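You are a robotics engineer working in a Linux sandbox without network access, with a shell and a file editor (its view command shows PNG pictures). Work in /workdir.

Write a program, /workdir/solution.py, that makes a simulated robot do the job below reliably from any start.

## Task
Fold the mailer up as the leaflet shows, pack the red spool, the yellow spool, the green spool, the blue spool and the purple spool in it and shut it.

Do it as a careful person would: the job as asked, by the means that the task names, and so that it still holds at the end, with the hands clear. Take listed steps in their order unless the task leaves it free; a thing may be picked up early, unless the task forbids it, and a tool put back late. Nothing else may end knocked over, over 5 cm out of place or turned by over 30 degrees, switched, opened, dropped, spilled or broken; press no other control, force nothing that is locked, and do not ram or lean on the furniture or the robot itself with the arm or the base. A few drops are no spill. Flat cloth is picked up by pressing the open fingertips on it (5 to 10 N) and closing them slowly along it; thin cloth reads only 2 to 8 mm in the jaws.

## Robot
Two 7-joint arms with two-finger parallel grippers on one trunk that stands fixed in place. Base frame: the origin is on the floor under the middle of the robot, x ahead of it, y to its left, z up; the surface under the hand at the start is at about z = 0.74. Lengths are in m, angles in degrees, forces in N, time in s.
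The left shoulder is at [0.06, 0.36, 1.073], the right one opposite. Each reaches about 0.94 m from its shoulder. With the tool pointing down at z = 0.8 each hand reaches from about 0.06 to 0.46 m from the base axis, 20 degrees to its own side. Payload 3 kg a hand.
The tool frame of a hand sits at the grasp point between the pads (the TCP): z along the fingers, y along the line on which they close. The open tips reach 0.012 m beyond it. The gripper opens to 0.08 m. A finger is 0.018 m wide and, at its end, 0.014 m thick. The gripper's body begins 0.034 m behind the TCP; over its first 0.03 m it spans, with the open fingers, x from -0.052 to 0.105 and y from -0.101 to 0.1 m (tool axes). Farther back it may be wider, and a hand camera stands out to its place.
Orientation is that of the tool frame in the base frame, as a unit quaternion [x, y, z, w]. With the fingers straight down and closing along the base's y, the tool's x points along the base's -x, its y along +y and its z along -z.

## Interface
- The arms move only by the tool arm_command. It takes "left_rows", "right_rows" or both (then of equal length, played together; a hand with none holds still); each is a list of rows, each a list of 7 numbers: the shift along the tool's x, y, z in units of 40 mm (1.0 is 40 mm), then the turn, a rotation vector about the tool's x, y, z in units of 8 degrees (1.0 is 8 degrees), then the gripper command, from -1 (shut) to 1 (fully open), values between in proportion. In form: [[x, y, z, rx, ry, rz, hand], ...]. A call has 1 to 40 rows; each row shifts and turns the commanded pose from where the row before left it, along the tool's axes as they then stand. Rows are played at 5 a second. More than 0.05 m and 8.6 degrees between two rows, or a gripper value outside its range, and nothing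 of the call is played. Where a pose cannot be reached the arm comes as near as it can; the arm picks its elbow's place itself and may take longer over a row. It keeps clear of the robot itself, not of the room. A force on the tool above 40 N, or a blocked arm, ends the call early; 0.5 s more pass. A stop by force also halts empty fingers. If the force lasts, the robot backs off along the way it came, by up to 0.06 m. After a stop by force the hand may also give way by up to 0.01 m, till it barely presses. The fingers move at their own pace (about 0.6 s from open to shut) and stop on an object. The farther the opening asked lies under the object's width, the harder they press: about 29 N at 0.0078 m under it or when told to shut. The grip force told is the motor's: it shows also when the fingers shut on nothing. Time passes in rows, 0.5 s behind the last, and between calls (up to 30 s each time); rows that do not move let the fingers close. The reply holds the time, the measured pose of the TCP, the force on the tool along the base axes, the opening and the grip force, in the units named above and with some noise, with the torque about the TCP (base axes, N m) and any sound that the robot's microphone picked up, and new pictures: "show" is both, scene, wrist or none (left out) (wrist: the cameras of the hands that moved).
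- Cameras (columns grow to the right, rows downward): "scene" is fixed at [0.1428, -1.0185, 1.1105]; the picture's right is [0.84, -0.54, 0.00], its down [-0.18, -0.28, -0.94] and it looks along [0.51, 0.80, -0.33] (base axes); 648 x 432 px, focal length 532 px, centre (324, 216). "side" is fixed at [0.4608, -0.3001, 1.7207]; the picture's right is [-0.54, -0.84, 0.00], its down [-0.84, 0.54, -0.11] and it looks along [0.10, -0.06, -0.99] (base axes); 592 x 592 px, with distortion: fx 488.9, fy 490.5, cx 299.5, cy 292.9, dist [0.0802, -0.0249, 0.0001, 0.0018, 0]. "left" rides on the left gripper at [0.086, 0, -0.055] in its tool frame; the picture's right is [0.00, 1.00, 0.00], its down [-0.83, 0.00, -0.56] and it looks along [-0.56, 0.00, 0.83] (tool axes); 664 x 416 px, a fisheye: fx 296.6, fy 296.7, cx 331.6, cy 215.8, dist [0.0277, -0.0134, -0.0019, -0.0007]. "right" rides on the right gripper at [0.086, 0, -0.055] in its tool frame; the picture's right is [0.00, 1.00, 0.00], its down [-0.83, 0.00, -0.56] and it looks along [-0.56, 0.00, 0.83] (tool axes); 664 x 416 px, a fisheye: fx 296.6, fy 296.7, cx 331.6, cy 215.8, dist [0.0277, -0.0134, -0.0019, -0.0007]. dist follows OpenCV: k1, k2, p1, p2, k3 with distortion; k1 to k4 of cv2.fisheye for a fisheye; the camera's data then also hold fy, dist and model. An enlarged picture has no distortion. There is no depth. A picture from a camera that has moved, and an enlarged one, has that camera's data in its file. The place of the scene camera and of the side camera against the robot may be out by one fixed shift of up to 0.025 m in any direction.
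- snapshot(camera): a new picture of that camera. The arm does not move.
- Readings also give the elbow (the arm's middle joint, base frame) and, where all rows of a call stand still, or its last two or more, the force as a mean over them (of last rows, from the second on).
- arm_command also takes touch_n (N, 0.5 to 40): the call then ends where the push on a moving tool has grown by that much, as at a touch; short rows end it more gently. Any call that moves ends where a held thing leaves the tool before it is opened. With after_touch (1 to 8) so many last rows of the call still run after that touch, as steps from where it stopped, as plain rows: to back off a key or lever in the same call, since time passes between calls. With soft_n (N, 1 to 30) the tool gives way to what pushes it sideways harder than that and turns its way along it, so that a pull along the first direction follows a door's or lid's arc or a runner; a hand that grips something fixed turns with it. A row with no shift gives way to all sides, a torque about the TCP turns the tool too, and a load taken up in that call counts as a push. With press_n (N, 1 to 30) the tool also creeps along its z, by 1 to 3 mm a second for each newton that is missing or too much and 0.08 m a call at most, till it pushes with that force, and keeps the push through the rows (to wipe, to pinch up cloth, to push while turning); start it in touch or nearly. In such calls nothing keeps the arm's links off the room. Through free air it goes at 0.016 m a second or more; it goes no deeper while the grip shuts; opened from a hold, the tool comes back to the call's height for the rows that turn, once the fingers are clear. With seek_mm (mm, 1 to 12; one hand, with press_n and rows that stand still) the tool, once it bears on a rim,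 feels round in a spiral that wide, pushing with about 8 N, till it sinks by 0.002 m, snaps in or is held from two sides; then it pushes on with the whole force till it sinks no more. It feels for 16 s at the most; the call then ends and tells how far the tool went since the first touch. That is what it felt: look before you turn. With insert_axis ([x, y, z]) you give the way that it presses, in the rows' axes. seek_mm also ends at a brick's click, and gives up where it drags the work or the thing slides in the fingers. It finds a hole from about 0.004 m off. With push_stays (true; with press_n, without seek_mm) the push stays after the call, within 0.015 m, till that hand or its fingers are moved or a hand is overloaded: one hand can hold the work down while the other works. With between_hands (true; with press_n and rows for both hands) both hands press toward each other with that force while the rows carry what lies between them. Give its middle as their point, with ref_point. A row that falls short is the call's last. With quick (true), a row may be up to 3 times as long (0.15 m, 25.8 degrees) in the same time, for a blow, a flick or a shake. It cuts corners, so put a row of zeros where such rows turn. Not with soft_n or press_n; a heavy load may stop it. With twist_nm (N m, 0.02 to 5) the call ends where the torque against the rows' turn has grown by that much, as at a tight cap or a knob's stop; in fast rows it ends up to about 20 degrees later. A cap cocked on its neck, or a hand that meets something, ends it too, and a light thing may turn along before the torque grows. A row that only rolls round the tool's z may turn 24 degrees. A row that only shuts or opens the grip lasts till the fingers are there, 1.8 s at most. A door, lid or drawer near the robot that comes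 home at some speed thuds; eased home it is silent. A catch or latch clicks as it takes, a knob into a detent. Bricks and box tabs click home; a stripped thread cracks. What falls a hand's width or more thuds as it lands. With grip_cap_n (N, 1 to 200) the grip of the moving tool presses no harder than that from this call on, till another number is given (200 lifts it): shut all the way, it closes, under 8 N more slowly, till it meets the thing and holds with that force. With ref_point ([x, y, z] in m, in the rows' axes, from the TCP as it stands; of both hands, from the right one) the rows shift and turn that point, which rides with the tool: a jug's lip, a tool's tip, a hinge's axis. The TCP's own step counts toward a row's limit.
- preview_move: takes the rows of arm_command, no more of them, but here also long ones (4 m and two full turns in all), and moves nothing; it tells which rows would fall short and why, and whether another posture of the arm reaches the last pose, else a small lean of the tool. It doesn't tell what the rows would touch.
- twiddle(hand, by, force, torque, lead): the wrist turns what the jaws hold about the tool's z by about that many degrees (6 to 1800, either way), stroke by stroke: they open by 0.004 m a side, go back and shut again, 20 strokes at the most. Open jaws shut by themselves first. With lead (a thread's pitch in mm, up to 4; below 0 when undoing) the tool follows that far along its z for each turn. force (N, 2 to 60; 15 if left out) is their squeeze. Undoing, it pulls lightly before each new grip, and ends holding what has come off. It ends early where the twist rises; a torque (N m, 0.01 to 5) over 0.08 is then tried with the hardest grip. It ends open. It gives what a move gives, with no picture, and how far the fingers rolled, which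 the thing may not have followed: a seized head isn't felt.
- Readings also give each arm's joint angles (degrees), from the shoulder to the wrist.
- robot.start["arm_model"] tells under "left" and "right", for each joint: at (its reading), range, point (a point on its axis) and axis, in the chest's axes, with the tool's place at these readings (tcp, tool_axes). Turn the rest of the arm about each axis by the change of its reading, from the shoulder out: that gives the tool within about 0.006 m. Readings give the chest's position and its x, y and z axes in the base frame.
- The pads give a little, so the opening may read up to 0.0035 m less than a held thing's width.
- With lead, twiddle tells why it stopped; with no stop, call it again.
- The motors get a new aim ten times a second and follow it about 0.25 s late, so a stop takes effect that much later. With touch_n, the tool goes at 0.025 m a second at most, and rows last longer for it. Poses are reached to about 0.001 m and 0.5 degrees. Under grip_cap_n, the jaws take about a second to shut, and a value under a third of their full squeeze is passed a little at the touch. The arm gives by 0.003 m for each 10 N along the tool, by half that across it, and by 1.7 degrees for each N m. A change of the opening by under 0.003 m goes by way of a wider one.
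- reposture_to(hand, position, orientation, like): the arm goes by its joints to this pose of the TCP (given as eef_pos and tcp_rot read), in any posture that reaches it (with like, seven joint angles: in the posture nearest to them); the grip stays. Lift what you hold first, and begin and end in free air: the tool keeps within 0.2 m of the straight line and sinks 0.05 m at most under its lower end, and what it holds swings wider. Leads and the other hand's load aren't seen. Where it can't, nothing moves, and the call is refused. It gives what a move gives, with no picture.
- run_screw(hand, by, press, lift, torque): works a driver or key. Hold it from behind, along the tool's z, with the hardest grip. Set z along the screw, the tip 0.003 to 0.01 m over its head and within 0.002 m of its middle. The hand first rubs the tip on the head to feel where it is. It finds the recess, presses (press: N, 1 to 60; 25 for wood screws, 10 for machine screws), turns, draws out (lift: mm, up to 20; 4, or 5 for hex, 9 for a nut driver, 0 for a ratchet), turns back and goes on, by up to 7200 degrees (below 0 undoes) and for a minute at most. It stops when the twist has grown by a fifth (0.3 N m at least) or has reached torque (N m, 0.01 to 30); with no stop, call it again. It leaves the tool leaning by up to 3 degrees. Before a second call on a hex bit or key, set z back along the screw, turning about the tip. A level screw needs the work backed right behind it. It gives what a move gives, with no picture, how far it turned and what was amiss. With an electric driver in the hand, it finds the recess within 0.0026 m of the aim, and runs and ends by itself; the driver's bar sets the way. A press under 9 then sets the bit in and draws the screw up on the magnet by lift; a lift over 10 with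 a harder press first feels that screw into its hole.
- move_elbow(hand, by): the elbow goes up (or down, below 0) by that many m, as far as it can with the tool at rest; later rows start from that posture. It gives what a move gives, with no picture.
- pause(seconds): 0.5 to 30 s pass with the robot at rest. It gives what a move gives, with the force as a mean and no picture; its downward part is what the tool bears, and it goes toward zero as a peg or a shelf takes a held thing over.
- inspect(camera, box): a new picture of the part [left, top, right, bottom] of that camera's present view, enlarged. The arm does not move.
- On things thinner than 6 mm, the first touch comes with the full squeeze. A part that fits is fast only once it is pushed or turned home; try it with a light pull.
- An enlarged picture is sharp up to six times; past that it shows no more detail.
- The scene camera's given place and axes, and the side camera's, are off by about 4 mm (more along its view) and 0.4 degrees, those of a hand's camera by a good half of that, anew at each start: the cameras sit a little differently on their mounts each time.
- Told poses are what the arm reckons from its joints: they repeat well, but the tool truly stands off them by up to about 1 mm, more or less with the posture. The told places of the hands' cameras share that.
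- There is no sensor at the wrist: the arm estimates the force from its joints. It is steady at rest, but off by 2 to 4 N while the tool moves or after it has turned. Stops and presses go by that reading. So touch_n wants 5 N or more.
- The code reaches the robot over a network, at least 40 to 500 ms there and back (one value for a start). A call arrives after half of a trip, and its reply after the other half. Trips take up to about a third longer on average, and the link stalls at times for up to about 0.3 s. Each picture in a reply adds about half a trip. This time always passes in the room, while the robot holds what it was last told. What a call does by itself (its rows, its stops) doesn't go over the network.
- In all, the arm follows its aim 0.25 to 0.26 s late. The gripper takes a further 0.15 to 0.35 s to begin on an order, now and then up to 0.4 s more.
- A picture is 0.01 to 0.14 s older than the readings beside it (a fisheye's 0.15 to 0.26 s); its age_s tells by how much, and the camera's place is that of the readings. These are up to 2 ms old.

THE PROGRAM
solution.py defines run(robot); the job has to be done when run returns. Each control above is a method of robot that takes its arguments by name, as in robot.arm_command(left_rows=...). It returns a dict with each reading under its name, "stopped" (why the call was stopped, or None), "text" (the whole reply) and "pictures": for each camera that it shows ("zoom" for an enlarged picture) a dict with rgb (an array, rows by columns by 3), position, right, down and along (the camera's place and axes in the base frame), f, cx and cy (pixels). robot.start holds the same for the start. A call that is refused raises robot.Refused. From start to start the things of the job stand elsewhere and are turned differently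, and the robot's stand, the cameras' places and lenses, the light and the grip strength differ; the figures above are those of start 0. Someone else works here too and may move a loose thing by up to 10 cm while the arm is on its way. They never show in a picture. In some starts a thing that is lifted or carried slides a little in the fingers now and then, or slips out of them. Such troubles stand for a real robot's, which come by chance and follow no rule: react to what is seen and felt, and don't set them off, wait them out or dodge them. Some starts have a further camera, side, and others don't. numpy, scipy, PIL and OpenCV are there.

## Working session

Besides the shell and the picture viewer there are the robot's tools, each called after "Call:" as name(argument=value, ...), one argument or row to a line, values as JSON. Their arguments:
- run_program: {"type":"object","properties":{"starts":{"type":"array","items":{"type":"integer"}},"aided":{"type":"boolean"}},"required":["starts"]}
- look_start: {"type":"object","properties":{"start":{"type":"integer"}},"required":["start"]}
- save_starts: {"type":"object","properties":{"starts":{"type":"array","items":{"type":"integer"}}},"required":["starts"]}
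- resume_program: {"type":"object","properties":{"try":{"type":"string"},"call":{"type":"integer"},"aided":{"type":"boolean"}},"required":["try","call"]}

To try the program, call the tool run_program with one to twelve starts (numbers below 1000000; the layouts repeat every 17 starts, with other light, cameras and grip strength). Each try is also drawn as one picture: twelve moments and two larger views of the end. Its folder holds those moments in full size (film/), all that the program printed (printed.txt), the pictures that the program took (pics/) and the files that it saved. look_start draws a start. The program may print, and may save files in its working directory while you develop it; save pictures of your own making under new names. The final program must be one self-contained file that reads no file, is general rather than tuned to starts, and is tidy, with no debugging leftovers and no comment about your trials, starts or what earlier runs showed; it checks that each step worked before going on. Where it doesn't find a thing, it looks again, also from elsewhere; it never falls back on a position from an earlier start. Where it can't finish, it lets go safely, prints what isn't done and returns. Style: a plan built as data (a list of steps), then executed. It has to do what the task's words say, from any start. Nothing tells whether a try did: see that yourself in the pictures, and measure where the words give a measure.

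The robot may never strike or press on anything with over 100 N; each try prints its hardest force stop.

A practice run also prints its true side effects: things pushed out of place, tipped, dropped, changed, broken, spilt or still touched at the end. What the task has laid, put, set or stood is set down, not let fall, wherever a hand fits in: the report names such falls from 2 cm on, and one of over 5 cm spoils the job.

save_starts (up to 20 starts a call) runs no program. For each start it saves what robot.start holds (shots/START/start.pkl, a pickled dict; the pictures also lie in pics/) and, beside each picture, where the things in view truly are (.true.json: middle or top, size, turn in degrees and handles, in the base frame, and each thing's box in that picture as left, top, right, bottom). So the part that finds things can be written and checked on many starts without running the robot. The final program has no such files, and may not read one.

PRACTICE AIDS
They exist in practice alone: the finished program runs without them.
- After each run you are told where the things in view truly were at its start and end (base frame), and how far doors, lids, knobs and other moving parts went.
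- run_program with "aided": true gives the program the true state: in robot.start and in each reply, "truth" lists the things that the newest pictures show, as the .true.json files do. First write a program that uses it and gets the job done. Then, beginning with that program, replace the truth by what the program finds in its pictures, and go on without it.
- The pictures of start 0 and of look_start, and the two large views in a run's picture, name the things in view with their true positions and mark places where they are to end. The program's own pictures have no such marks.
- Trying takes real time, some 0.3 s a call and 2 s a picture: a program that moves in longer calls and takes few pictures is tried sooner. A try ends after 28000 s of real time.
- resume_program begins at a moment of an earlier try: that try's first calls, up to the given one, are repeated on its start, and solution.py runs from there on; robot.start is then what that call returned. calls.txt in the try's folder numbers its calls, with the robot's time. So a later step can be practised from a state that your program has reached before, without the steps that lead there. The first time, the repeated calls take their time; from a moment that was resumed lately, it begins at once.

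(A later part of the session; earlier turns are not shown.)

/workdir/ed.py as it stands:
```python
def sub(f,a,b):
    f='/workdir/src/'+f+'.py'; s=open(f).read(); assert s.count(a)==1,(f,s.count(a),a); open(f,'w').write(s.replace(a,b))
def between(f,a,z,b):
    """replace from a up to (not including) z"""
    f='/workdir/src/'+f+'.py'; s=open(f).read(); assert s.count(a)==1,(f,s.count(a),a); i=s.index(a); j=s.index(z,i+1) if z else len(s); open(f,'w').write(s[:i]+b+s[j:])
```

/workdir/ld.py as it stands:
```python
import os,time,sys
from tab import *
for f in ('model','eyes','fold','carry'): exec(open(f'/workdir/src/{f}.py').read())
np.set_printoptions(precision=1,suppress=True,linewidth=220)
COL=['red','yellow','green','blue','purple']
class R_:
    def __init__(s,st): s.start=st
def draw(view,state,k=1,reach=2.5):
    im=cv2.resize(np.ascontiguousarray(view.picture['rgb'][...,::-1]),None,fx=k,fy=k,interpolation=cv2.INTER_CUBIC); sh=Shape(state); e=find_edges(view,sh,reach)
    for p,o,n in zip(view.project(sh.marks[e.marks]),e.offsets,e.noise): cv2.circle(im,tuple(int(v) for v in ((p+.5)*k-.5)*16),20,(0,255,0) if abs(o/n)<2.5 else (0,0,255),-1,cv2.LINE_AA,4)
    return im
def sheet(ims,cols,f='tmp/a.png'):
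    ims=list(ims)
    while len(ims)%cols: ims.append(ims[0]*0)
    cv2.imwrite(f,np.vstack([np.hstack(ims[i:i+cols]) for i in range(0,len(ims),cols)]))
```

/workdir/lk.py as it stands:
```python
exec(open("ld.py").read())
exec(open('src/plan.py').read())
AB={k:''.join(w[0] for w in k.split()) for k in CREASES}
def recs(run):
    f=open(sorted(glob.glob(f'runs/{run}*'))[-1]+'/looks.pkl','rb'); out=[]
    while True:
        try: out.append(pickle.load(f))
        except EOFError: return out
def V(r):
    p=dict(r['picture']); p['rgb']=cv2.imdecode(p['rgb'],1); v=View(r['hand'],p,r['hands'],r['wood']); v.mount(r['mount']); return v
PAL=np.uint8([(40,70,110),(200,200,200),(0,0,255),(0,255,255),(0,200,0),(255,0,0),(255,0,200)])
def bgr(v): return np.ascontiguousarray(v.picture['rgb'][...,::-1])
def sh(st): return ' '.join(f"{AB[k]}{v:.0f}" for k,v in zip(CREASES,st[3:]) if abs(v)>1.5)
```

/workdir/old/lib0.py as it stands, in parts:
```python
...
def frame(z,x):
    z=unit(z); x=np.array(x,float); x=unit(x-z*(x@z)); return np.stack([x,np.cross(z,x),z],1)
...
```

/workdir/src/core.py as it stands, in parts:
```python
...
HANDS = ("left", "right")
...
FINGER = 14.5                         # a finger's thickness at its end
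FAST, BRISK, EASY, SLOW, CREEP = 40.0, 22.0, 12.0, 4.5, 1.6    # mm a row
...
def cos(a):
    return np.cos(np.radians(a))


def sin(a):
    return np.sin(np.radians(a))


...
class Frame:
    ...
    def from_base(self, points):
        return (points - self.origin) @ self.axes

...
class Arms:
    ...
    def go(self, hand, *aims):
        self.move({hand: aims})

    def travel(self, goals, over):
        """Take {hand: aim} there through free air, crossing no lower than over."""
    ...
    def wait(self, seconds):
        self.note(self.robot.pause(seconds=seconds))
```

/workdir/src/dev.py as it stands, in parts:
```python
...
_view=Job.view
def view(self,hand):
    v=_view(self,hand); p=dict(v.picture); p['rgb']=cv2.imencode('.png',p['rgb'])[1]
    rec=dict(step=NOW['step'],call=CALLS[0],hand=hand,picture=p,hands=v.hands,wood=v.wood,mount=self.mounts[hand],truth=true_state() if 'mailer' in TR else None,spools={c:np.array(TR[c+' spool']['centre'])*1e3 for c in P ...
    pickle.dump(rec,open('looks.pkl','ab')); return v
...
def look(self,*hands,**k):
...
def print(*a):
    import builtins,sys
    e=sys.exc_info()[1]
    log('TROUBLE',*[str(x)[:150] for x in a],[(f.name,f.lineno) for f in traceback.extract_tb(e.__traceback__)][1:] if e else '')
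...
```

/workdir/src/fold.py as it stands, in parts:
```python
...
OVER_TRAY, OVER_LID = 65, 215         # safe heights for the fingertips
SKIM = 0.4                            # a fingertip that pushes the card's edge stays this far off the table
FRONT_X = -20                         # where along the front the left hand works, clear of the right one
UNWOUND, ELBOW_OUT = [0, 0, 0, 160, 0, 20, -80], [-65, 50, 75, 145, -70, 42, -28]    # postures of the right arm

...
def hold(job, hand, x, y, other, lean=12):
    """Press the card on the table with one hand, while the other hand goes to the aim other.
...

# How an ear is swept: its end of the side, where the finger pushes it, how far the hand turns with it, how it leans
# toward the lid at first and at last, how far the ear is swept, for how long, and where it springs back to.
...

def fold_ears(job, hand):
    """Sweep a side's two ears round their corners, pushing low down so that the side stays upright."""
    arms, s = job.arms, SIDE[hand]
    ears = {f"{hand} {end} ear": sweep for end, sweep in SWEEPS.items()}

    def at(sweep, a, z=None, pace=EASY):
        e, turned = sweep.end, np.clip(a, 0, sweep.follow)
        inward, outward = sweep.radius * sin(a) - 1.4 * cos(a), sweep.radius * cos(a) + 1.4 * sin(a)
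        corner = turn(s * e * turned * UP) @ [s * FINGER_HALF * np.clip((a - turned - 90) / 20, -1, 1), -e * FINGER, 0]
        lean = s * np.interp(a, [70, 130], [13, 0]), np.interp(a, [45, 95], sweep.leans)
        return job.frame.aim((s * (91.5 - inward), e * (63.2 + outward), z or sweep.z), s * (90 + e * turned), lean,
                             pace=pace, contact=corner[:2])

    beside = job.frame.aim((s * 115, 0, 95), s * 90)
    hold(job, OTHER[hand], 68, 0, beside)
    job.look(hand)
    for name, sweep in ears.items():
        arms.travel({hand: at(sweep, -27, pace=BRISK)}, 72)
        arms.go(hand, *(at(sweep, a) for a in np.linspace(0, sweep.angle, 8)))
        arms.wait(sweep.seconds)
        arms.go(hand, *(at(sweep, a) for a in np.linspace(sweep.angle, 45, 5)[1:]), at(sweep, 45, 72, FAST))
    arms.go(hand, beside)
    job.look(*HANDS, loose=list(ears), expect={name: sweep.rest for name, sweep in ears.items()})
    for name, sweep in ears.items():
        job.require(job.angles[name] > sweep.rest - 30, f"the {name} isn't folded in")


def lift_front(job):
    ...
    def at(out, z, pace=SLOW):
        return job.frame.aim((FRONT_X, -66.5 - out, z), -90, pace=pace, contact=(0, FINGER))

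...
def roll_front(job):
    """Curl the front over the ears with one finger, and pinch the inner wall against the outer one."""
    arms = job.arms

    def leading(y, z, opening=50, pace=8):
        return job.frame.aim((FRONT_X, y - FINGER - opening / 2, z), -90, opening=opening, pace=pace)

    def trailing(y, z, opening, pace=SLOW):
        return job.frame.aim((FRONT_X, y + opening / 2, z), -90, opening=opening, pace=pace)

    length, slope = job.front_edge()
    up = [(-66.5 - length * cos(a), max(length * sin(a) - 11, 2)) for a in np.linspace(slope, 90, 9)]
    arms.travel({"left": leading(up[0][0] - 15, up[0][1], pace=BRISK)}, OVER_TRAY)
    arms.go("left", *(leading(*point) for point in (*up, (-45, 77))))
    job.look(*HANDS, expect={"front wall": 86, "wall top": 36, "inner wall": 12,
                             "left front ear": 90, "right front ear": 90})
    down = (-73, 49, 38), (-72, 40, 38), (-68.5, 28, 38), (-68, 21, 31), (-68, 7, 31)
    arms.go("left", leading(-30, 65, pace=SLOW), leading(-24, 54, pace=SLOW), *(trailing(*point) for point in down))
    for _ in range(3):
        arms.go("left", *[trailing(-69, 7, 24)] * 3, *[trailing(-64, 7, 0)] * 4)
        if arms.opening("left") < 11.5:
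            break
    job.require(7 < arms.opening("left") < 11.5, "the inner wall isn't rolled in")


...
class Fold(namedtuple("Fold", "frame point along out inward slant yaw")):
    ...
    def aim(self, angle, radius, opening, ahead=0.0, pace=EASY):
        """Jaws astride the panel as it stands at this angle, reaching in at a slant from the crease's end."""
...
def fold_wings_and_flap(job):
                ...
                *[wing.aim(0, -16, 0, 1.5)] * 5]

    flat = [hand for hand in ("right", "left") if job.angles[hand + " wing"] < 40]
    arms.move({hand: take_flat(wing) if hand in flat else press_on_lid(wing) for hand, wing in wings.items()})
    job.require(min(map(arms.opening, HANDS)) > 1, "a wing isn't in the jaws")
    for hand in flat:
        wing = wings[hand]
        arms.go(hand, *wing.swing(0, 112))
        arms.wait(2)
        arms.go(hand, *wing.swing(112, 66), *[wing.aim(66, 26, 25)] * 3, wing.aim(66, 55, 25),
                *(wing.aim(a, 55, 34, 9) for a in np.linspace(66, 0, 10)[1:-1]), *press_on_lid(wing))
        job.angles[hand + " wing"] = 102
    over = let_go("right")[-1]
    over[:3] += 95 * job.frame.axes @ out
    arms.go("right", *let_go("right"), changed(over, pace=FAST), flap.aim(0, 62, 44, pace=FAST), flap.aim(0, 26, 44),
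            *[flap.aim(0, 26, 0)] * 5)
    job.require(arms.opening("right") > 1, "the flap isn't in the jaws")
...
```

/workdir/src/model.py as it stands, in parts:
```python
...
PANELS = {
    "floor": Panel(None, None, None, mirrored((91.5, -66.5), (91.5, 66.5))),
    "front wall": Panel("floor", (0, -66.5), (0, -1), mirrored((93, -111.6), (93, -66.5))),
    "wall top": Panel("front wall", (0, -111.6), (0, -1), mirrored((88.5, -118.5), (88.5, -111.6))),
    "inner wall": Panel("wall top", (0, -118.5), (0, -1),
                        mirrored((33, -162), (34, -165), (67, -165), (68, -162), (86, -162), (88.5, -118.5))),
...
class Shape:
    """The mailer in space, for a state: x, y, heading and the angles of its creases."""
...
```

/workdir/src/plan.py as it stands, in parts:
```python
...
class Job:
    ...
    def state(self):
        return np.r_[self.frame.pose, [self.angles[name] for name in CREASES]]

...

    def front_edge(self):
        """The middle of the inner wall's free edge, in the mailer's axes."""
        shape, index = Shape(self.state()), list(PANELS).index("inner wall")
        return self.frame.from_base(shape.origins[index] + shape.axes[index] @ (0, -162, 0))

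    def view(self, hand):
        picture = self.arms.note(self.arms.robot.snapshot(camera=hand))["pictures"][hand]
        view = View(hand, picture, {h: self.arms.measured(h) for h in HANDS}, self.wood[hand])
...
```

```bash
cd /workdir; ./lg 051 | sed -n '1,/## lift/p' | grep -E "fe[0-9]|TEXT|STOP" | grep -v look | cut -c1-130 | uniq -s 12 -w 34; ./lg 051 | sed -n '/## lift/,$p' | cut -d'|' -f1,2 | cut -c1-120
```

```text
 .92 164s 480,-179,-1 lfe130 rs79 t0 | [-54 -70 16] F[-1 -4 1] o0 j2 | [59 0 4] F[0 -2 19] o0 j-79
 .94 168s 480,-179,-1 ls79 lfe70 rs79 t0 | [-64 -107 75] F[-4 -3 -0] o0 j12 | [59 0 4] F[1 -2 20] o0 j-79
 .95 170s 480,-179,-1 ls79 lfe70 rs79 t0 | [-114 -4 95] F[-4 -4 2] o0 j-14 | [59 0 4] F[0 -2 20] o0 j-79
 .98 172s 479,-179,-1 ls79 lfe70 rs79 t0 | [-58 1 107] F[-8 -3 2] o0 j-7 | [150 1 105] F[0 -1 1] o0 j-63
 .101 174s 479,-179,-1 ls79 lfe70 rs79 t0 | [-59 -0 8] F[-6 -4 2] o0 j-10 | [114 1 96] F[1 -0 0] o0 j-64
 .102 176s 479,-180,-1 ls79 lfe70 rs79 t0 | [-60 -0 5] F[-9 -9 18] o0 j-11 | [113 0 96] F[1 -1 0] o0 j-64
 .105 182s 479,-180,-1 ls79 lfe70 rs78 rbe160 t0 | [-59 0 5] F[-9 -8 18] o0 j-11 | [70 35 15] F[-0 -0 1] o0 j-61
 .106 184s 479,-180,-1 ls79 lfe70 rs77 rbe160 t0 | [-59 0 5] F[-9 -8 18] o0 j-11 | [70 36 15] F[0 -1 1] o0 j-61
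 .107 187s 479,-180,-1 ls79 lfe70 rs76 t0 | [-59 0 5] F[-9 -8 18] o0 j-11 | [72 109 70] F[-0 -2 0] o0 j-61
 .108 190s 480,-180,-1 ls79 lfe70 rs76 t0 | [-59 -0 5] F[-9 -10 19] o0 j-11 | [117 -108 14] F[-0 -2 0] o0 j-72
 .109 193s 486,-179,2 ls80 lfe70 rfe113 t0 | [-59 -1 5] F[-9 -4 16] o0 j-11 | [52 -77 16] F[-1 -2 -0] o0 j-70
 .111 197s 486,-179,2 ls80 lfe70 rs80 rfe60 t0 | [-59 -1 5] F[-9 -4 16] o0 j-11 | [61 -113 75] F[-0 -0 -0] o0 j-56
## lift the front wall 114
 .115 202s 485,-179,2 ls79 lfe70 rs80 rfe60 t0 | [-150 1 105] F[-5 -2 2] o0 j-12 
 look117 l r 0.76 err [0.8 0 -0.2] 486,-179,2 ls81 lbe94 lfe70 rs80 rfe60
 .118 204s 485,-179,2 lfe70 rs80 rfe60 t0 | [-41 -162 72] F[-6 -4 0] o0 j-17 
 .119 205s 485,-179,2 lfe70 rs80 rfe60 t0 | [-20 -195 65] F[-5 -4 0] o0 j-18 
 .120 207s 485,-179,2 lfe70 rs80 rfe60 t0 | [-20 -195 65] F[-5 -4 0] o0 j-18 
 .121 208s 485,-179,2 lfe70 rs80 rfe60 t0 | [-20 -195 65] F[-5 -4 0] o0 j-18 
 look122 l 0.95 err [1.7 -0.1 0.1] 487,-179,2 ls79 lfe69 rs80 rfe60
Traceback (most recent call last):
 File "solution.py", line 1328, in run
 NOW['step']=s.name; log('##',s.name,CALLS[0]); unwind_wrist(job); s.act(job,*s.arguments)
 ~~~~~^^^^^^^^^^^^^^^^^^
 File "solution.py", line 658, in lift_front
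 length, slope = job.front_edge()
 ^^^^^^^^^^^^^
ValueError: too many values to unpack (expected 2)
```

```bash
cd /workdir && cat > tmp/e.py <<'EOF'
from ed import *
between('fold','# How an ear is swept','def fold_ears','''# How an ear is swept: its end of the side, where the finger pushes it, how far the hand turns with it, its last lean
# outward, its first and last lean toward the lid, how far the ear is swept, and where it springs back to.
Sweep = namedtuple("Sweep", "end radius z follow outward leans angle rest")
SWEEPS = {"back": Sweep(1, 43, 18, 0, 0, (0, 12), 165, 90), "front": Sweep(-1, 33, 14, 50, 15, (8, -4), 113, 70)}


''')
sub('fold','[70, 130], [13, 0])','[70, 130], [13, sweep.outward])')
sub('fold','arms.wait(sweep.seconds)','arms.wait(2)')
between('plan','    def front_edge','    def view(','''    def front_edge(self):
        """How far the inner wall's free edge is from the floor's front crease, and at what slope."""
        shape, index = Shape(self.state()), list(PANELS).index("inner wall")
        _, y, z = self.frame.from_base(shape.origins[index] + shape.axes[index] @ (0, -162, 0))
        return np.hypot(y + 66.5, z), np.degrees(np.arctan2(z, -66.5 - y))

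''')
EOF
PYTHONPATH=. python3 tmp/e.py; ./rs 050_start28 'fold the left side' 4 "CHUNK.update({'lift the front wall':6,'roll the inner wall over':3})"
```

```text
resume at call 79
```

Call:
resume_program(
  try="050_start28",
  call=79,
  aided=true,
)

```text
start 28: the program ran to its end; ended at 269 s after 93 calls; force stops 8, the hardest at 46 N; side effects: sample box is still touched; sample box roll is still touched; sample box inner is still touched; picture: runs/052_start28/film.png
truly, at the start (base frame, m): mailer middle [0.593, -0.32, 0.742], turned -68.0 degrees; red spool middle [0.451, -0.486, 0.751], turned 153.0 degrees; mailer inside top [0.595, -0.319, 0.743], turned -68.0 degrees; yellow spool middle [0.518, -0.505, 0.751], turned 12.0 degrees; green spool middle [0.643, -0.509, 0.751], turned -2.0 degrees; blue spool middle [0.473, -0.162, 0.751], turned -63.0 degrees; purple spool middle [0.595, -0.114, 0.751], turned 56.0 degrees; mailer left back ear middle [0.634, -0.181, 0.742], turned to 0.0 degrees (shut 90.0, open 0.0); mailer left side middle [0.551, -0.213, 0.742], turned to -0.0 degrees (shut 90.0, open 0.0); mailer left lid wing middle [0.719, -0.159, 0.742], turned to 0.0 degrees (shut 90.0, open 0.0); mailer left front ear middle [0.466, -0.247, 0.742], turned to -0.0 degrees (shut 90.0, open 0.0); dobby lag middle [0.335, -0.72, 0.747], turned -180.0 degrees; mailer back wall middle [0.676, -0.287, 0.742], turned to -0.0 degrees (shut 90.0, open 0.0); mailer lid middle [0.754, -0.256, 0.742], turned to 0.1 degrees (shut 90.0, open 0.0); mailer right front ear middle [0.55, -0.459, 0.742], turned to -0.0 degrees (shut 90.0, open 0.0); mailer inner wall middle [0.462, -0.371, 0.742], turned to 0.0 degrees (shut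 90.0, open 0.0)
truly, at the end (base frame, m): mailer middle [0.541, -0.235, 0.741], turned -138.0 degrees; red spool middle [0.451, -0.486, 0.751], turned 153.0 degrees; mailer inside top [0.543, -0.236, 0.743], turned -138.0 degrees; yellow spool middle [0.72, -0.508, 0.751], turned 12.0 degrees; green spool middle [0.788, -0.471, 0.751], turned -3.0 degrees; blue spool middle [0.423, 0.034, 0.751], turned -63.0 degrees; purple spool middle [0.595, 0.029, 0.751], turned 57.0 degrees; mailer wall top middle [0.468, -0.153, 0.745], turned to 110.3 degrees (shut 90.0, open 0.0); mailer inner wall middle [0.475, -0.161, 0.768], turned to 6.5 degrees (shut 90.0, open 0.0); mailer front wall middle [0.482, -0.168, 0.741], turned to -0.1 degrees (shut 90.0, open 0.0); mailer right side middle [0.47, -0.299, 0.764], turned to 79.8 degrees (shut 90.0, open 0.0); mailer right front ear middle [0.442, -0.227, 0.768], turned to 71.4 degrees (shut 90.0, open 0.0); mailer right back ear middle [0.533, -0.331, 0.768], turned to 84.4 degrees (shut 90.0, open 0.0); mailer back wall middle [0.601, -0.301, 0.741], turned to 0.1 degrees (shut 90.0, open 0.0); mailer left front ear middle [0.547, -0.134, 0.771], turned to 73.4 degrees (shut 90.0, open 0.0); mailer left back ear middle [0.639, -0.234, 0.77], turned to 88.4 degrees (shut 90.0, open 0.0)
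truly, parts that move: mailer left back ear turns from 90 (shut) to 0 (open) degrees: 0 at the start, -0.7 to 159.7 on the way, 88.4 at the end; mailer left side turns from 90 (shut) to 0 (open) degrees: -0 at the start, -0 to 89.3 on the way, 72.8 at the end; mailer left lid wing turns from 90 (shut) to 0 (open) degrees: 0 at the start, 0 to 0 on the way, 0 at the end; mailer left front ear turns from 90 (shut) to 0 (open) degrees: -0 at the start, -0.6 to 132.7 on the way, 73.4 at the end; mailer back wall turns from 90 (shut) to 0 (open) degrees: -0 at the start, -0 to 0.3 on the way, 0.1 at the end; mailer lid turns from 90 (shut) to 0 (open) degrees: 0.1 at the start, -0.1 to 0.1 on the way, -0.1 at the end; mailer right front ear turns from 90 (shut) to 0 (open) degrees: -0 at the start, -0.5 to 130 on the way, 71.4 at the end; mailer inner wall turns from 90 (shut) to 0 (open) degrees: 0 at the start, -0.1 to 18.5 on the way, 6.5 at the end
```

```bash
cd /workdir; ./lg 052 | sed -n '1,/## lift/p' | grep -E "fe[0-9]|TEXT|STOP" | grep -v look | cut -c1-130 | uniq -s 10 -w 34; ./lg 052 | sed -n '/## lift/,$p' | cut -d'|' -f1,2 | cut -c1-120
```

```text
 .92 164s 479,-179,0 lfe133 rs79 t0 | [-55 -69 14] F[-2 -4 2] o0 j4 | [59 -1 4] F[1 -4 21] o0 j-78
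 .94 169s 479,-179,0 ls79 lfe73 rs79 t0 | [-65 -105 75] F[-6 -3 1] o0 j10 | [59 -1 4] F[1 -4 20] o0 j-78
 .98 173s 478,-179,0 ls79 lfe73 rs79 t0 | [-59 2 106] F[-6 -3 2] o0 j-8 | [150 0 105] F[-0 -0 1] o0 j-62
 .101 175s 478,-179,0 ls79 lfe73 rs79 t0 | [-59 0 8] F[-6 -3 1] o0 j-13 | [114 1 95] F[0 -3 0] o0 j-64
 .104 179s 479,-179,0 ls79 lfe73 rs79 t0 | [-59 -1 5] F[-10 -6 19] o0 j-13 | [120 114 16] F[-0 -2 1] o0 j-65
 .105 183s 479,-180,0 ls79 lfe73 rs76 rbe158 t0 | [-59 -1 5] F[-8 -5 18] o0 j-13 | [69 36 15] F[-1 -1 1] o0 j-60
 .107 188s 479,-180,0 ls79 lfe73 rs76 t0 | [-59 -1 5] F[-8 -5 18] o0 j-13 | [71 109 70] F[-0 -1 0] o0 j-61
 .109 194s 480,-179,0 ls79 lfe73 rfe130 t0 | [-59 -1 5] F[-8 -4 17] o0 j-13 | [55 -69 15] F[-1 -1 2] o0 j-92
 .110 197s 480,-179,0 ls79 lfe73 rfe129 t0 | [-58 -1 5] F[-8 -4 16] o0 j-13 | [55 -69 15] F[-0 -1 2] o0 j-92
 .111 199s 480,-179,0 ls79 lfe73 rs80 rfe71 t0 | [-58 -1 5] F[-8 -4 16] o0 j-13 | [66 -105 76] F[0 -1 0] o0 j-55
## lift the front wall 114
 .115 203s 480,-179,0 ls79 lfe73 rs80 rfe71 t0 | [-150 0 106] F[-6 -4 1] o0 j-12 
 look117 l r 0.76 err [0.9 -0.6 0.1] 481,-180,0 ls81 lbe94 lfe74 rs78 rfe71
 .118 206s 480,-179,0 lfe73 rs80 rfe71 t0 | [-41 -163 71] F[-5 -3 0] o0 j-18 
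 .119 206s 480,-179,0 lfe73 rs80 rfe71 t0 | [-19 -197 64] F[-6 -4 2] o0 j-18 
 .120 208s 480,-179,0 lfe73 rs80 rfe71 t0 | [-20 -197 64] F[-6 -4 2] o0 j-18 
 .121 209s 480,-179,0 lfe73 rs80 rfe71 t0 | [-20 -197 64] F[-6 -4 2] o0 j-18 
 look122 l 0.98 err [1 -0.3 0.2] 481,-179,0 ls79 lfe72 rs79 rfe71
 .123 211s 480,-179,0 lfe73 rs80 rfe71 t0 | [-21 -182 5] F[-6 -4 3] o0 j-22 
 .124 212s 480,-179,0 lfe73 rs80 rfe71 t0 | [-20 -182 -2] F[-6 -4 3] o0 j-23 
 .125 214s 480,-179,0 lfe73 rs80 rfe71 t0 | [-20 -173 -0] F[-6 -10 2] o0 j-22 
 .126 216s 481,-179,0 fw10 wt7 iw6 lfe73 rs80 rfe71 t0 | [-20 -169 27] F[-7 -9 1] o0 j-21 
 .127 218s 481,-179,0 fw22 wt13 iw12 lfe73 rs80 rfe71 t0 | [-20 -156 52] F[-6 -10 2] o0 j-19 
 .128 219s 481,-179,0 fw38 wt16 iw14 lfe73 rs79 rfe72 t0 | [-19 -135 73] F[-7 -10 5] o0 j-18 
 .129 221s 481,-179,0 fw14 wt3 lfe73 rs78 rfe71 t0 | [-19 -153 62] F[-4 -5 1] o0 j-19 
 .130 223s 481,-179,0 fw14 wt3 lfe73 rs78 rfe71 t0 | [-20 -188 46] F[-5 -3 1] o0 j-20 
 .131 224s 481,-178,0 fw14 wt3 lfe73 rs78 rfe71 t0 | [-19 -196 65] F[-5 -4 0] o0 j-19 
 look132 l 0.97 err [1.3 -0.5 -0 ] 482,-179,-0 fw15 wt6 ls78 lfe73 rs80 rfe71
## roll the inner wall over 132
 .133 225s 481,-178,0 fw14 wt3 rs78 rfe71 t0 | [-19 -214 49] F[-5 -4 3] o50 j-20 
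 .134 226s 481,-178,0 fw14 wt3 lfe73 rs78 rfe71 t0 | [-20 -212 16] F[-5 -4 2] o50 j-23 
 .135 227s 481,-178,0 fw16 wt3 lfe73 rs78 rfe71 t0 | [-19 -196 23] F[-4 -7 2] o50 j-22 
 .136 228s 482,-178,0 fw27 wt6 iw3 lfe73 rs78 rfe71 t0 | [-20 -187 44] F[-6 -8 1] o50 j-21 
 .137 230s 482,-178,0 fw37 wt11 iw7 lfe73 rs78 rfe71 t0 | [-20 -172 62] F[-6 -9 4] o49 j-19 
 .138 231s 482,-178,0 fw48 wt15 iw10 lfe75 rs78 rfe77 t0 | [-20 -152 75] F[-6 -6 5] o49 j-18 
 .139 232s 482,-178,0 fw64 wt14 iw9 lfe80 rs78 rfe83 t0 | [-20 -130 83] F[-5 -5 3] o50 j-17 
 .140 233s 483,-178,-1 fw79 wt9 iw4 lfe86 rs79 rbe87 rfe87 t0 | [-18 -113 85] F[-8 -17 8] o48 j-17 
 STOP stopped in row 3 (left hand): the force on the tool passed its limit at 46 N (the readings are from after the stop
 .141 234s 500,-184,-5 fw76 wt8 iw4 lfe84 rs81 rbe86 rfe86 t0 | [-15 -119 84] F[-5 -2 1] o43 j-18 
 .142 236s 500,-183,-6 fw74 wt8 iw5 lfe84 rs81 rbe86 rfe86 t0 | [-13 -122 84] F[-6 -8 6] o49 j-17 
 STOP stopped in row 2 (left hand): the force on the tool passed its limit at 40 N (the readings are from after the stop
 .143 237s 504,-185,-8 fw74 wt8 iw5 lfe84 rs81 rbe86 rfe86 t0 | [-11 -121 84] F[-4 -5 0] o45 j-18 
 .144 238s 503,-184,-8 fw72 wt10 iw6 lfe83 rs80 rbe86 rfe86 t0 | [-8 -123 83] F[-6 -7 4] o49 j-18 
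 .145 239s 504,-184,-8 fw73 wt10 iw5 lfe84 rs81 rbe85 rfe86 t0 | [-9 -118 82] F[-12 -29 20] o44 j-18 
 look147 l r 0.73 err [0.3 -2.4 -0.2] 504,-186,-8 wt36 iw12 ls72 rs82
 STOP stopped in row 2 (left hand): the force on the tool passed its limit at 40 N (the readings are from after the stop
 .148 241s 509,-187,-11 fw73 wt10 iw6 ls73 lfe84 rs82 rbe84 rfe86 t0 | [-6 -121 82] F[-4 -7 1] o46 j-18 
 .149 242s 508,-187,-11 fw72 wt11 iw7 ls73 lfe83 rs82 rbe85 rfe86 t0 | [-5 -119 81] F[-9 -22 15] o46 j-18 
 STOP stopped in row 3 (left hand): the force on the tool passed its limit at 40 N (the readings are from after the stop
 .150 243s 520,-196,-17 fw68 wt9 iw6 lfe82 rs80 rbe84 rfe84 t0 | [1 -128 81] F[-5 -7 1] o43 j-19 
 .151 244s 519,-196,-18 fw64 wt15 iw12 lfe80 rs80 rbe84 rfe83 t0 | [2 -127 79] F[-4 -13 9] o49 j-18 
 .152 245s 519,-196,-18 fw64 wt15 iw12 lfe80 rs80 rbe84 rfe83 t0 | [1 -124 79] F[-2 -25 13] o46 j-19 
 STOP stopped in row 3 (left hand): the force on the tool passed its limit at 40 N (the readings are from after the stop
 .153 246s 523,-199,-20 fw66 wt14 iw10 lfe81 rs79 rbe84 rfe83 t0 | [0 -124 79] F[-6 -11 5] o43 j-19 
 .154 248s 523,-199,-20 fw64 wt16 iw13 lfe80 rs79 rbe84 rfe83 t0 | [2 -122 78] F[-4 -26 16] o46 j-19 
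 STOP stopped in row 2 (left hand): the force on the tool passed its limit at 40 N (the readings are from after the stop
 .155 249s 530,-211,-27 fw65 wt13 iw10 lfe80 rs79 rbe84 rfe83 t0 | [7 -130 77] F[-4 -11 2] o49 j-20 
 .156 250s 529,-210,-28 fw62 wt15 iw12 lfe79 rs79 rbe84 rfe82 t0 | [9 -129 75] F[-1 -12 7] o49 j-19 
 .157 251s 529,-210,-28 fw62 wt16 iw14 lfe79 rs79 rbe84 rfe82 t0 | [8 -126 74] F[4 -22 11] o46 j-19 
 STOP stopped in row 3 (left hand): the force on the tool passed its limit at 40 N (the readings are from after the stop
 .158 252s 536,-223,-35 fw64 wt10 iw8 lfe80 rs79 rbe84 rfe83 t0 | [12 -132 73] F[-4 -7 2] o44 j-20 
 .159 254s 535,-222,-36 fw60 wt16 iw15 lfe78 rs79 rbe84 rfe82 t0 | [15 -129 72] F[2 -11 10] o49 j-20 
 .160 255s 536,-222,-36 fw58 wt18 iw18 lfe77 rs80 rbe84 rfe81 t0 | [14 -127 72] F[6 -23 15] o46 j-20 
 STOP stopped in row 3 (left hand): the force on the tool passed its limit at 43 N (the readings are from after the stop
 .161 256s 541,-231,-41 fw60 wt14 iw14 lfe78 rs79 rbe84 rfe82 t0 | [18 -131 72] F[-2 -8 3] o50 j-21 
 .162 257s 540,-232,-42 fw55 wt20 iw18 lfe75 rs79 rbe84 rfe80 t0 | [18 -128 70] F[10 -13 15] o47 j-20 
 .163 258s 540,-232,-42 fw44 wt40 iw18 lfe73 rs80 rbe84 rfe78 t0 | [17 -127 64] F[12 -18 18] o46 j-20 
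 .164 259s 541,-233,-44 fw33 wt68 iw15 lfe73 rs80 rbe84 rfe71 t0 | [13 -121 54] F[7 -19 16] o34 j-20 
 .165 260s 542,-234,-46 fw26 wt84 iw13 lfe73 rs80 rbe84 rfe71 t0 | [14 -119 47] F[6 -21 17] o34 j-20 
 .166 262s 542,-236,-48 fw16 wt119 iw14 rs80 rbe84 t0 | [13 -116 32] F[4 -9 6] o37 j-21 
 .167 263s 542,-236,-48 wt132 iw13 lfe86 rs80 rbe84 rfe86 t0 | [12 -116 21] F[-2 -8 7] o31 j-21 
 .168 264s 542,-235,-48 wt146 iw13 lfe94 rs81 rbe84 rfe95 t0 | [13 -114 14] F[-1 -3 10] o32 j-22 
 .169 265s 542,-235,-48 wt153 iw13 lfe98 rs81 rbe84 rfe99 t0 | [13 -113 10] F[-1 -2 11] o32 j-22 
 .170 266s 542,-235,-48 wt153 iw12 lfe98 rs81 rbe84 rfe98 t0 | [14 -117 10] F[-4 -3 9] o24 j-22 
 .171 268s 541,-235,-48 wt110 iw6 lfe73 rs80 rbe84 rfe71 t0 | [18 -125 8] F[-6 -9 8] o0 j-22 
 .172 269s 541,-235,-48 wt110 iw6 lfe73 rs80 rbe84 rfe71 t0 | [18 -125 8] F[-6 -9 8] o0 j-22 
Traceback (most recent call last):
 File "solution.py", line 1329, in run
 NOW['step']=s.name; log('##',s.name,CALLS[0]); unwind_wrist(job); s.act(job,*s.arguments)
 ~~~~~^^^^^^^^^^^^^^^^^^
 File "solution.py", line 692, in roll_front
 job.require(7 < arms.opening("left") < 11.5, "the inner wall isn't rolled in")
 ~~~~~~~~~~~^^^^^^^^^^^^^^^^^^^^^^^^^^^^^^^^^^^^^^^^^^^^^^^^^^^^^^^^^^^^^^^^^^^
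 File "solution.py", line 1080, in require
 raise Trouble(complaint)
<run_path>.Trouble: the inner wall isn't rolled in
```

```bash
cd /workdir && ./lg 052 | grep -E "^ \.(12[1-2]|139|14[0-5]) " | cut -c1-170; python3 -c "
exec(open('lk.py').read())
R=[r for r in recs('052') if r['call'] in (146,147)]
ims=[bgr(V(r)) for r in R]
import glob
for f in sorted(glob.glob('runs/052*/film/*'))[-3:-1]: ims.append(cv2.resize(cv2.imread(f),(664,416))); print(f)
sheet(ims,2)"
```

```text
 .121 209s 480,-179,0 lfe73 rs80 rfe71 t0 | [-20 -197 64] F[-6 -4 2] o0 j-18 | [66 30 3] F[5 -6 23] o0 j-78
 .139 232s 482,-178,0 fw64 wt14 iw9 lfe80 rs78 rfe83 t0 | [-20 -130 83] F[-5 -5 3] o50 j-17 | [67 30 3] F[2 -1 22] o0 j-78
 .140 233s 483,-178,-1 fw79 wt9 iw4 lfe86 rs79 rbe87 rfe87 t0 | [-18 -113 85] F[-8 -17 8] o48 j-17 | [67 31 3] F[2 4 21] o0 j-77
 .141 234s 500,-184,-5 fw76 wt8 iw4 lfe84 rs81 rbe86 rfe86 t0 | [-15 -119 84] F[-5 -2 1] o43 j-18 | [63 22 3] F[-0 -2 4] o0 j-75
 .142 236s 500,-183,-6 fw74 wt8 iw5 lfe84 rs81 rbe86 rfe86 t0 | [-13 -122 84] F[-6 -8 6] o49 j-17 | [63 22 3] F[5 12 19] o0 j-77
 .143 237s 504,-185,-8 fw74 wt8 iw5 lfe84 rs81 rbe86 rfe86 t0 | [-11 -121 84] F[-4 -5 0] o45 j-18 | [62 22 3] F[2 0 5] o0 j-76
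 .144 238s 503,-184,-8 fw72 wt10 iw6 lfe83 rs80 rbe86 rfe86 t0 | [-8 -123 83] F[-6 -7 4] o49 j-18 | [63 21 3] F[8 12 24] o0 j-77
 .145 239s 504,-184,-8 fw73 wt10 iw5 lfe84 rs81 rbe85 rfe86 t0 | [-9 -118 82] F[-12 -29 20] o44 j-18 | [63 20 3] F[6 14 22] o0 j-76
runs/052_start28/film/09_249s.png
runs/052_start28/film/10_263s.png
```

View /workdir/tmp/a.png

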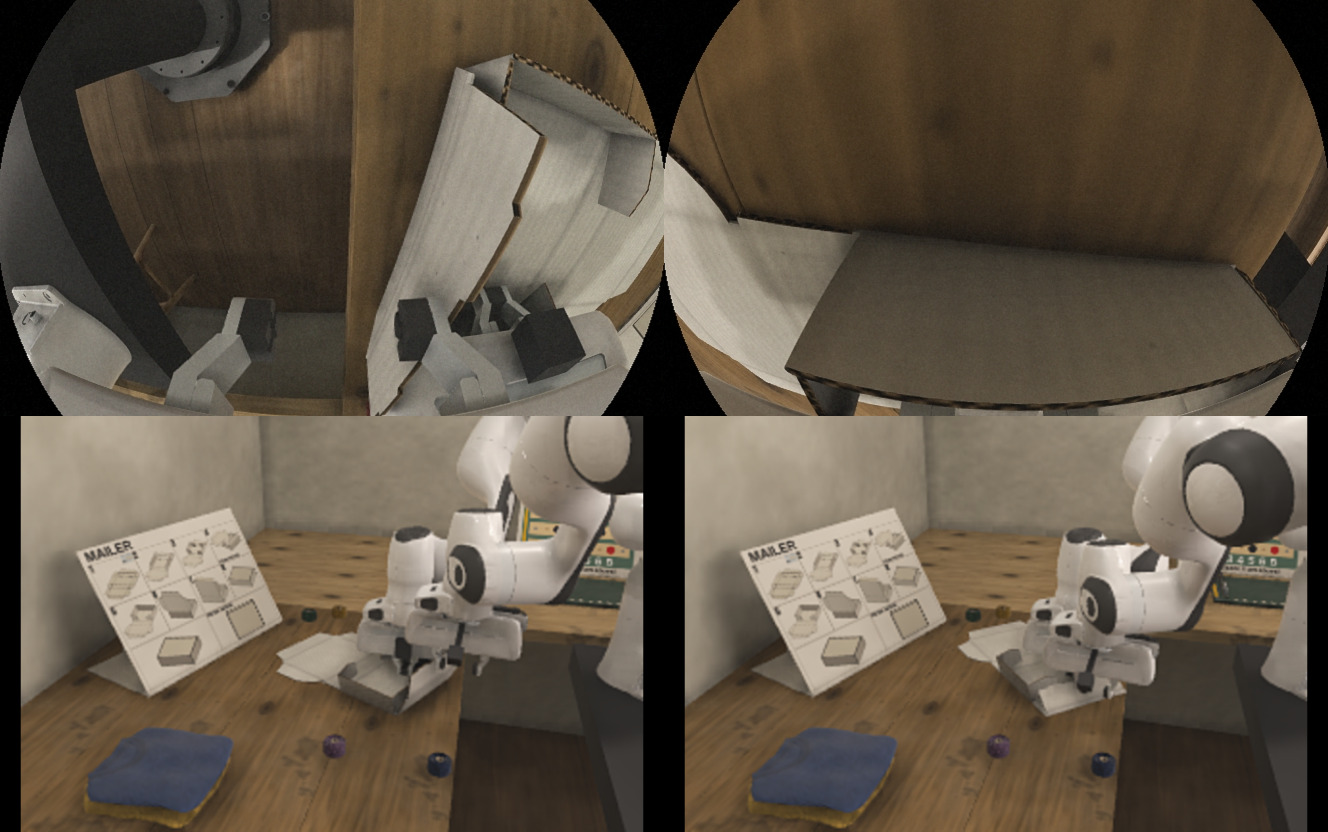

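```bash
cd /workdir && cat > tmp/e.py <<'EOF'
from ed import *
sub('fold','FRONT_X = -20                         # where along the front the left hand works, clear of the right one\n','')
sub('fold','(FRONT_X, -66.5 - out, z)','(-20, -66.5 - out, z)')
s=open('src/fold.py').read().replace('FRONT_X','-6'); open('src/fold.py','w').write(s)
sub('fold','''    length, slope = job.front_edge()
    up =''','''    hold(job, "right", 75, 108, leading(-180, OVER_TRAY, pace=FAST))
    job.look("left")
    length, slope = job.front_edge()
    up =''')
sub('fold','''up[0][1], pace=BRISK)}, OVER_TRAY)''','''up[0][1], pace=BRISK)}, 0)''')
EOF
PYTHONPATH=. python3 tmp/e.py; ./rs 052 'lift' 1 "CHUNK.update({'roll the inner wall over':3})"; grep -c . runs/052*/calls.txt; head -3 runs/052*/calls.txt
```

```text
resume at call 132
172
1 2.1 s arm_command
2 2.2 s snapshot
3 2.4 s snapshot
```

Call:
resume_program(
  try="052_start28",
  call=132,
  aided=true,
)

```text
start 28: the program ran to its end; ended at 266 s after 39 calls; force stops 2, the hardest at 42 N; side effects: sample box front is still touched; sample box inner is still touched; sample box back is still touched; sample box lid is still touched; picture: runs/053_start28/film.png
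truly, at the start (base frame, m): mailer middle [0.593, -0.32, 0.742], turned -68.0 degrees; red spool middle [0.451, -0.486, 0.751], turned 153.0 degrees; mailer inside top [0.595, -0.319, 0.743], turned -68.0 degrees; yellow spool middle [0.518, -0.505, 0.751], turned 12.0 degrees; green spool middle [0.643, -0.509, 0.751], turned -2.0 degrees; blue spool middle [0.473, -0.162, 0.751], turned -63.0 degrees; purple spool middle [0.595, -0.114, 0.751], turned 56.0 degrees; mailer left back ear middle [0.634, -0.181, 0.742], turned to 0.0 degrees (shut 90.0, open 0.0); mailer left side middle [0.551, -0.213, 0.742], turned to -0.0 degrees (shut 90.0, open 0.0); mailer left lid wing middle [0.719, -0.159, 0.742], turned to 0.0 degrees (shut 90.0, open 0.0); mailer left front ear middle [0.466, -0.247, 0.742], turned to -0.0 degrees (shut 90.0, open 0.0); dobby lag middle [0.335, -0.72, 0.747], turned -180.0 degrees; mailer back wall middle [0.676, -0.287, 0.742], turned to -0.0 degrees (shut 90.0, open 0.0); mailer lid middle [0.754, -0.256, 0.742], turned to 0.1 degrees (shut 90.0, open 0.0); mailer right front ear middle [0.55, -0.459, 0.742], turned to -0.0 degrees (shut 90.0, open 0.0); mailer inner wall middle [0.462, -0.371, 0.742], turned to 0.0 degrees (shut 90.0, open 0.0)
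truly, at the end (base frame, m): mailer middle [0.484, -0.18, 0.742], turned -89.0 degrees; red spool middle [0.451, -0.486, 0.751], turned 153.0 degrees; mailer inside top [0.486, -0.18, 0.743], turned -89.0 degrees; yellow spool middle [0.72, -0.508, 0.751], turned 12.0 degrees; green spool middle [0.788, -0.471, 0.751], turned -3.0 degrees; blue spool middle [0.423, 0.034, 0.751], turned -63.0 degrees; purple spool middle [0.595, 0.029, 0.751], turned 57.0 degrees; mailer front wall middle [0.418, -0.182, 0.764], turned to 89.9 degrees (shut 90.0, open 0.0); mailer inner wall middle [0.424, -0.182, 0.767], turned to 108.9 degrees (shut 90.0, open 0.0); mailer wall top middle [0.421, -0.182, 0.788], turned to 71.2 degrees (shut 90.0, open 0.0); mailer right back ear middle [0.55, -0.246, 0.765], turned to 87.3 degrees (shut 90.0, open 0.0); mailer left front ear middle [0.42, -0.118, 0.765], turned to 89.6 degrees (shut 90.0, open 0.0); mailer back wall middle [0.574, -0.178, 0.741], turned to -0.1 degrees (shut 90.0, open 0.0); mailer right lid wing middle [0.663, -0.28, 0.742], turned to 0.4 degrees (shut 90.0, open 0.0); mailer lid middle [0.658, -0.176, 0.742], turned to 0.3 degrees (shut 90.0, open 0.0); mailer left side middle [0.482, -0.088, 0.764], turned to 88.3 degrees (shut 90.0, open 0.0)
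truly, parts that move: mailer left back ear turns from 90 (shut) to 0 (open) degrees: 0 at the start, -0.7 to 159.7 on the way, 89.3 at the end; mailer left side turns from 90 (shut) to 0 (open) degrees: -0 at the start, -0 to 90 on the way, 88.3 at the end; mailer left lid wing turns from 90 (shut) to 0 (open) degrees: 0 at the start, 0 to 0 on the way, 0 at the end; mailer left front ear turns from 90 (shut) to 0 (open) degrees: -0 at the start, -0.6 to 132.7 on the way, 89.6 at the end; mailer back wall turns from 90 (shut) to 0 (open) degrees: -0 at the start, -0.1 to 0.6 on the way, -0.1 at the end; mailer lid turns from 90 (shut) to 0 (open) degrees: 0.1 at the start, -0.1 to 0.3 on the way, 0.3 at the end; mailer right front ear turns from 90 (shut) to 0 (open) degrees: -0 at the start, -0.5 to 130 on the way, 89.6 at the end; mailer inner wall turns from 90 (shut) to 0 (open) degrees: 0 at the start, -0.1 to 109.1 on the way, 108.9 at the end
```

```bash
cd /workdir; ./lg 053 | cut -c1-135
```

```text
## roll the inner wall over 133
 .134 226s 481,-179,0 fw14 wt3 lfe73 rs78 rfe71 t0 | [-41 -164 72] F[-4 -5 1] o0 j-18 | [66 43 73] F[-0 -2 -0] o0 j-66
 .135 227s 481,-179,0 fw14 wt3 ls78 lfe73 rs78 t0 | [-107 -65 92] F[-5 -4 3] o0 j-15 | [65 82 94] F[-1 -2 1] o0 j-61
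 .136 229s 481,-179,0 ls78 lfe73 rs78 t0 | [-152 -0 105] F[-5 -4 0] o0 j-13 | [65 109 107] F[0 -2 -0] o0 j-57
 look138 l r 0.76 err [0.1 -0.2 -0.2] 481,-179,-0 fw14 wt3 ls86 lfe68 rs79 rfe71
 .139 231s 481,-179,0 fw14 wt3 ls78 lfe73 rs78 t0 | [-110 -63 93] F[-5 -4 3] o50 j-15 | [65 108 79] F[-1 -3 2] o0 j-61
 .140 232s 481,-179,0 fw14 wt3 lfe73 rs78 t0 | [-47 -157 76] F[-6 -2 0] o50 j-18 | [66 107 37] F[-0 -1 0] o0 j-65
 .141 233s 481,-179,0 fw14 wt3 rs78 t0 | [-6 -220 65] F[-4 -4 3] o50 j-20 | [67 108 9] F[-1 -1 0] o0 j-68
 .142 234s 481,-179,0 fw14 wt3 rs78 t0 | [-6 -220 65] F[-4 -4 2] o50 j-20 | [66 108 5] F[-0 -0 0] o0 j-68
 .143 235s 481,-178,0 fw14 wt3 rs78 t0 | [-5 -220 65] F[-4 -4 3] o50 j-20 | [67 108 4] F[2 -5 12] o0 j-69
 .144 236s 481,-178,0 fw14 wt3 rs78 t0 | [-5 -220 65] F[-4 -4 2] o50 j-20 | [67 108 4] F[2 -6 17] o0 j-69
 look145 l 0.97 err [1.6 -0.5 0.1] 483,-178,0 fw16 wt3 ls79 lfe73 rs77 rfe71
 .146 238s 481,-178,0 fw14 wt3 rs78 t0 | [-6 -214 16] F[-6 -3 3] o50 j-23 | [67 108 4] F[3 -6 18] o0 j-69
 .147 238s 481,-178,0 fw14 wt3 rs78 t0 | [-6 -214 16] F[-5 -3 2] o50 j-23 | [67 108 4] F[2 -6 17] o0 j-69
 .148 240s 481,-178,0 fw17 wt3 lfe73 rs78 t0 | [-6 -195 23] F[-5 -6 1] o50 j-22 | [67 108 4] F[3 -6 17] o0 j-69
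 .149 241s 481,-178,0 fw27 wt6 iw3 lfe73 rs78 t1 | [-6 -185 44] F[-6 -7 1] o50 j-21 | [67 109 4] F[2 -5 16] o0 j-69
 .150 242s 482,-178,0 fw38 wt10 iw6 lfe73 rs78 t0 | [-6 -171 61] F[-6 -8 2] o50 j-18 | [67 108 4] F[2 -3 16] o0 j-69
 .151 243s 482,-178,0 fw51 wt12 iw8 lfe76 rs77 t0 | [-6 -152 75] F[-8 -8 2] o50 j-17 | [67 108 4] F[2 -4 16] o0 j-69
 .152 244s 482,-178,0 fw67 wt12 iw8 lfe81 rs77 rbe87 t0 | [-5 -129 83] F[-5 -6 3] o50 j-17 | [67 108 4] F[2 -4 16] o0 j-69
 .153 246s 482,-178,0 fw82 wt11 iw7 lfe87 rbe87 rfe87 t0 | [-5 -107 85] F[-7 -7 4] o50 j-17 | [67 108 4] F[2 -4 16] o0 j-69
 .154 247s 482,-178,0 fw94 wt16 iw11 lfe104 rbe87 rfe109 t0 | [-5 -85 79] F[-6 -8 7] o50 j-17 | [67 108 4] F[2 -3 16] o0 j-69
 look156 l r 0.51 err [1 0.5 -0.2] 483,-178,-0 wt28 iw7 ls77 rs78
 .157 249s 482,-178,0 fw95 wt32 iw13 lfe106 rbe87 rfe112 t0 | [-5 -76 72] F[-7 -8 7] o50 j-18 | [67 108 4] F[2 -3 16] o0 j-69
 .158 250s 482,-178,0 fw96 wt48 iw13 lfe116 rbe87 rfe124 t0 | [-5 -68 63] F[-6 -9 7] o49 j-18 | [67 108 4] F[2 -3 16] o0 j-69
 .159 252s 482,-178,0 fw95 wt54 iw17 lfe119 rbe87 rfe118 t0 | [-5 -60 57] F[-8 -7 11] o37 j-19 | [67 108 4] F[2 -2 15] o0 j-69
 .160 253s 483,-179,0 fw95 wt56 iw18 lfe121 rs79 rbe87 rfe120 t0 | [-5 -58 55] F[-13 -17 21] o34 j-19 | [66 109 4] F[2 2 14] o0 j-69
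 STOP stopped in row 3 (left hand): the force on the tool passed its limit at 42 N (the readings are from after the stop); the commande
 .161 254s 487,-179,0 fw93 wt58 iw16 lfe114 rs80 rbe87 rfe112 t0 | [-4 -59 57] F[-4 -2 5] o35 j-19 | [66 106 5] F[0 -2 2] o0 j-69
 .162 255s 487,-179,0 fw94 wt58 iw22 lfe116 rs82 rbe87 rfe115 t0 | [-4 -60 53] F[-5 -9 19] o37 j-18 | [66 106 4] F[-1 4 14] o0 j-69
 STOP stopped in row 3 (left hand): the force on the tool passed its limit at 42 N (the readings are from after the stop); the commande
 .163 256s 491,-181,0 wt58 iw22 lfe107 rs82 rbe87 rfe105 t0 | [-5 -61 54] F[-2 -4 8] o38 j-19 | [65 102 5] F[-1 -0 2] o0 j-68
 .164 258s 491,-180,0 wt65 iw29 lfe102 rs85 rbe87 rfe102 t0 | [-5 -61 50] F[2 -3 16] o39 j-18 | [65 102 4] F[1 4 19] o0 j-68
 .165 259s 491,-180,0 wt63 iw36 lfe102 rs86 rbe87 rfe102 t0 | [-5 -61 48] F[-3 -8 28] o38 j-18 | [66 102 4] F[1 6 18] o0 j-68
 .166 260s 490,-180,0 wt97 iw46 rbe87 t0 | [-9 -58 24] F[-4 -1 8] o32 j-18 | [65 102 4] F[2 2 20] o0 j-68
 .167 262s 490,-180,0 wt98 iw60 rbe87 t0 | [-9 -60 13] F[-4 -1 6] o32 j-19 | [65 102 4] F[2 2 20] o0 j-68
 .168 262s 490,-180,0 wt97 iw61 rbe87 t0 | [-9 -59 6] F[-5 1 5] o32 j-19 | [65 102 4] F[2 1 20] o0 j-68
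 .169 264s 486,-181,1 wt96 iw62 rbe87 t0 | [-10 -57 6] F[-0 8 1] o26 j-19 | [65 103 4] F[0 -5 21] o0 j-68
 .170 265s 484,-180,1 wt71 iw109 rbe87 t0 | [-10 -63 6] F[-1 6 2] o9 j-19 | [65 104 4] F[-1 -7 22] o0 j-68
 .171 266s 484,-180,1 wt71 iw109 rbe87 t0 | [-10 -63 6] F[-1 6 2] o9 j-19 | [65 104 4] F[-1 -7 22] o0 j-68
```

```bash
cd /workdir && cat > tmp/e.py <<'EOF'
from ed import *
between('fold','def roll_front','    for _ in range(3):','''def roll_front(job):
    """Curl the front over the ears with one finger, and pinch the inner wall against the outer one.

    The front is bent to a hook first, and pressed level before it is quite upright: else it throws the ears inward.
    """
    arms = job.arms

    def leading(y, z, pace=8):
        return job.frame.aim((-6, y - FINGER - 21, z), -90, opening=42, pace=pace)

    def trailing(y, z, opening):
        return job.frame.aim((-6, y + opening / 2, z), -90, opening=opening, pace=SLOW)

    hold(job, "right", 75, 108, leading(-180, OVER_TRAY, FAST))
    job.look("left")
    length, slope = job.front_edge()
    y, z = -66.5 - length * cos(slope), max(length * sin(slope) - 11, 2)
    curl = (y, z), (-138, 38), (-121, 50), (-105, 56), (-84, 66), (-61, 68), (-42, 62)
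    arms.travel({"left": leading(y - 15, z, BRISK)}, 0)
    arms.go("left", *(leading(*point) for point in curl if point[0] >= y))
    job.look(*HANDS, expect={"front wall": 76, "wall top": 68, "inner wall": 12,
                             "left front ear": 86, "right front ear": 86})
    down = (-73, 44, 38), (-72, 40, 38), (-68.5, 28, 38), (-68, 21, 31), (-68, 7, 31)
    arms.go("left", leading(-37, 52, SLOW), leading(-36, 45, SLOW), *(trailing(*point) for point in down))
''')
EOF
PYTHONPATH=. python3 tmp/e.py; ./rs 052 'lift' 1 "CHUNK.update({'roll the inner wall over':3})
def after(job):
    A=job.arms; at=lambda z,o:job.frame.aim((-6,-63.5,z),-90,opening=o,pace=CREEP)
    A.go('left',*[at(7,16)]*2,at(11,16),*[at(11,6)]*4); log(A.reading['left_finger_force'])
    for z in (8,5,2,0): A.go('left',at(z,6))
    A.go('left',*[at(8,30)]*3)"
```

```text
resume at call 132
```

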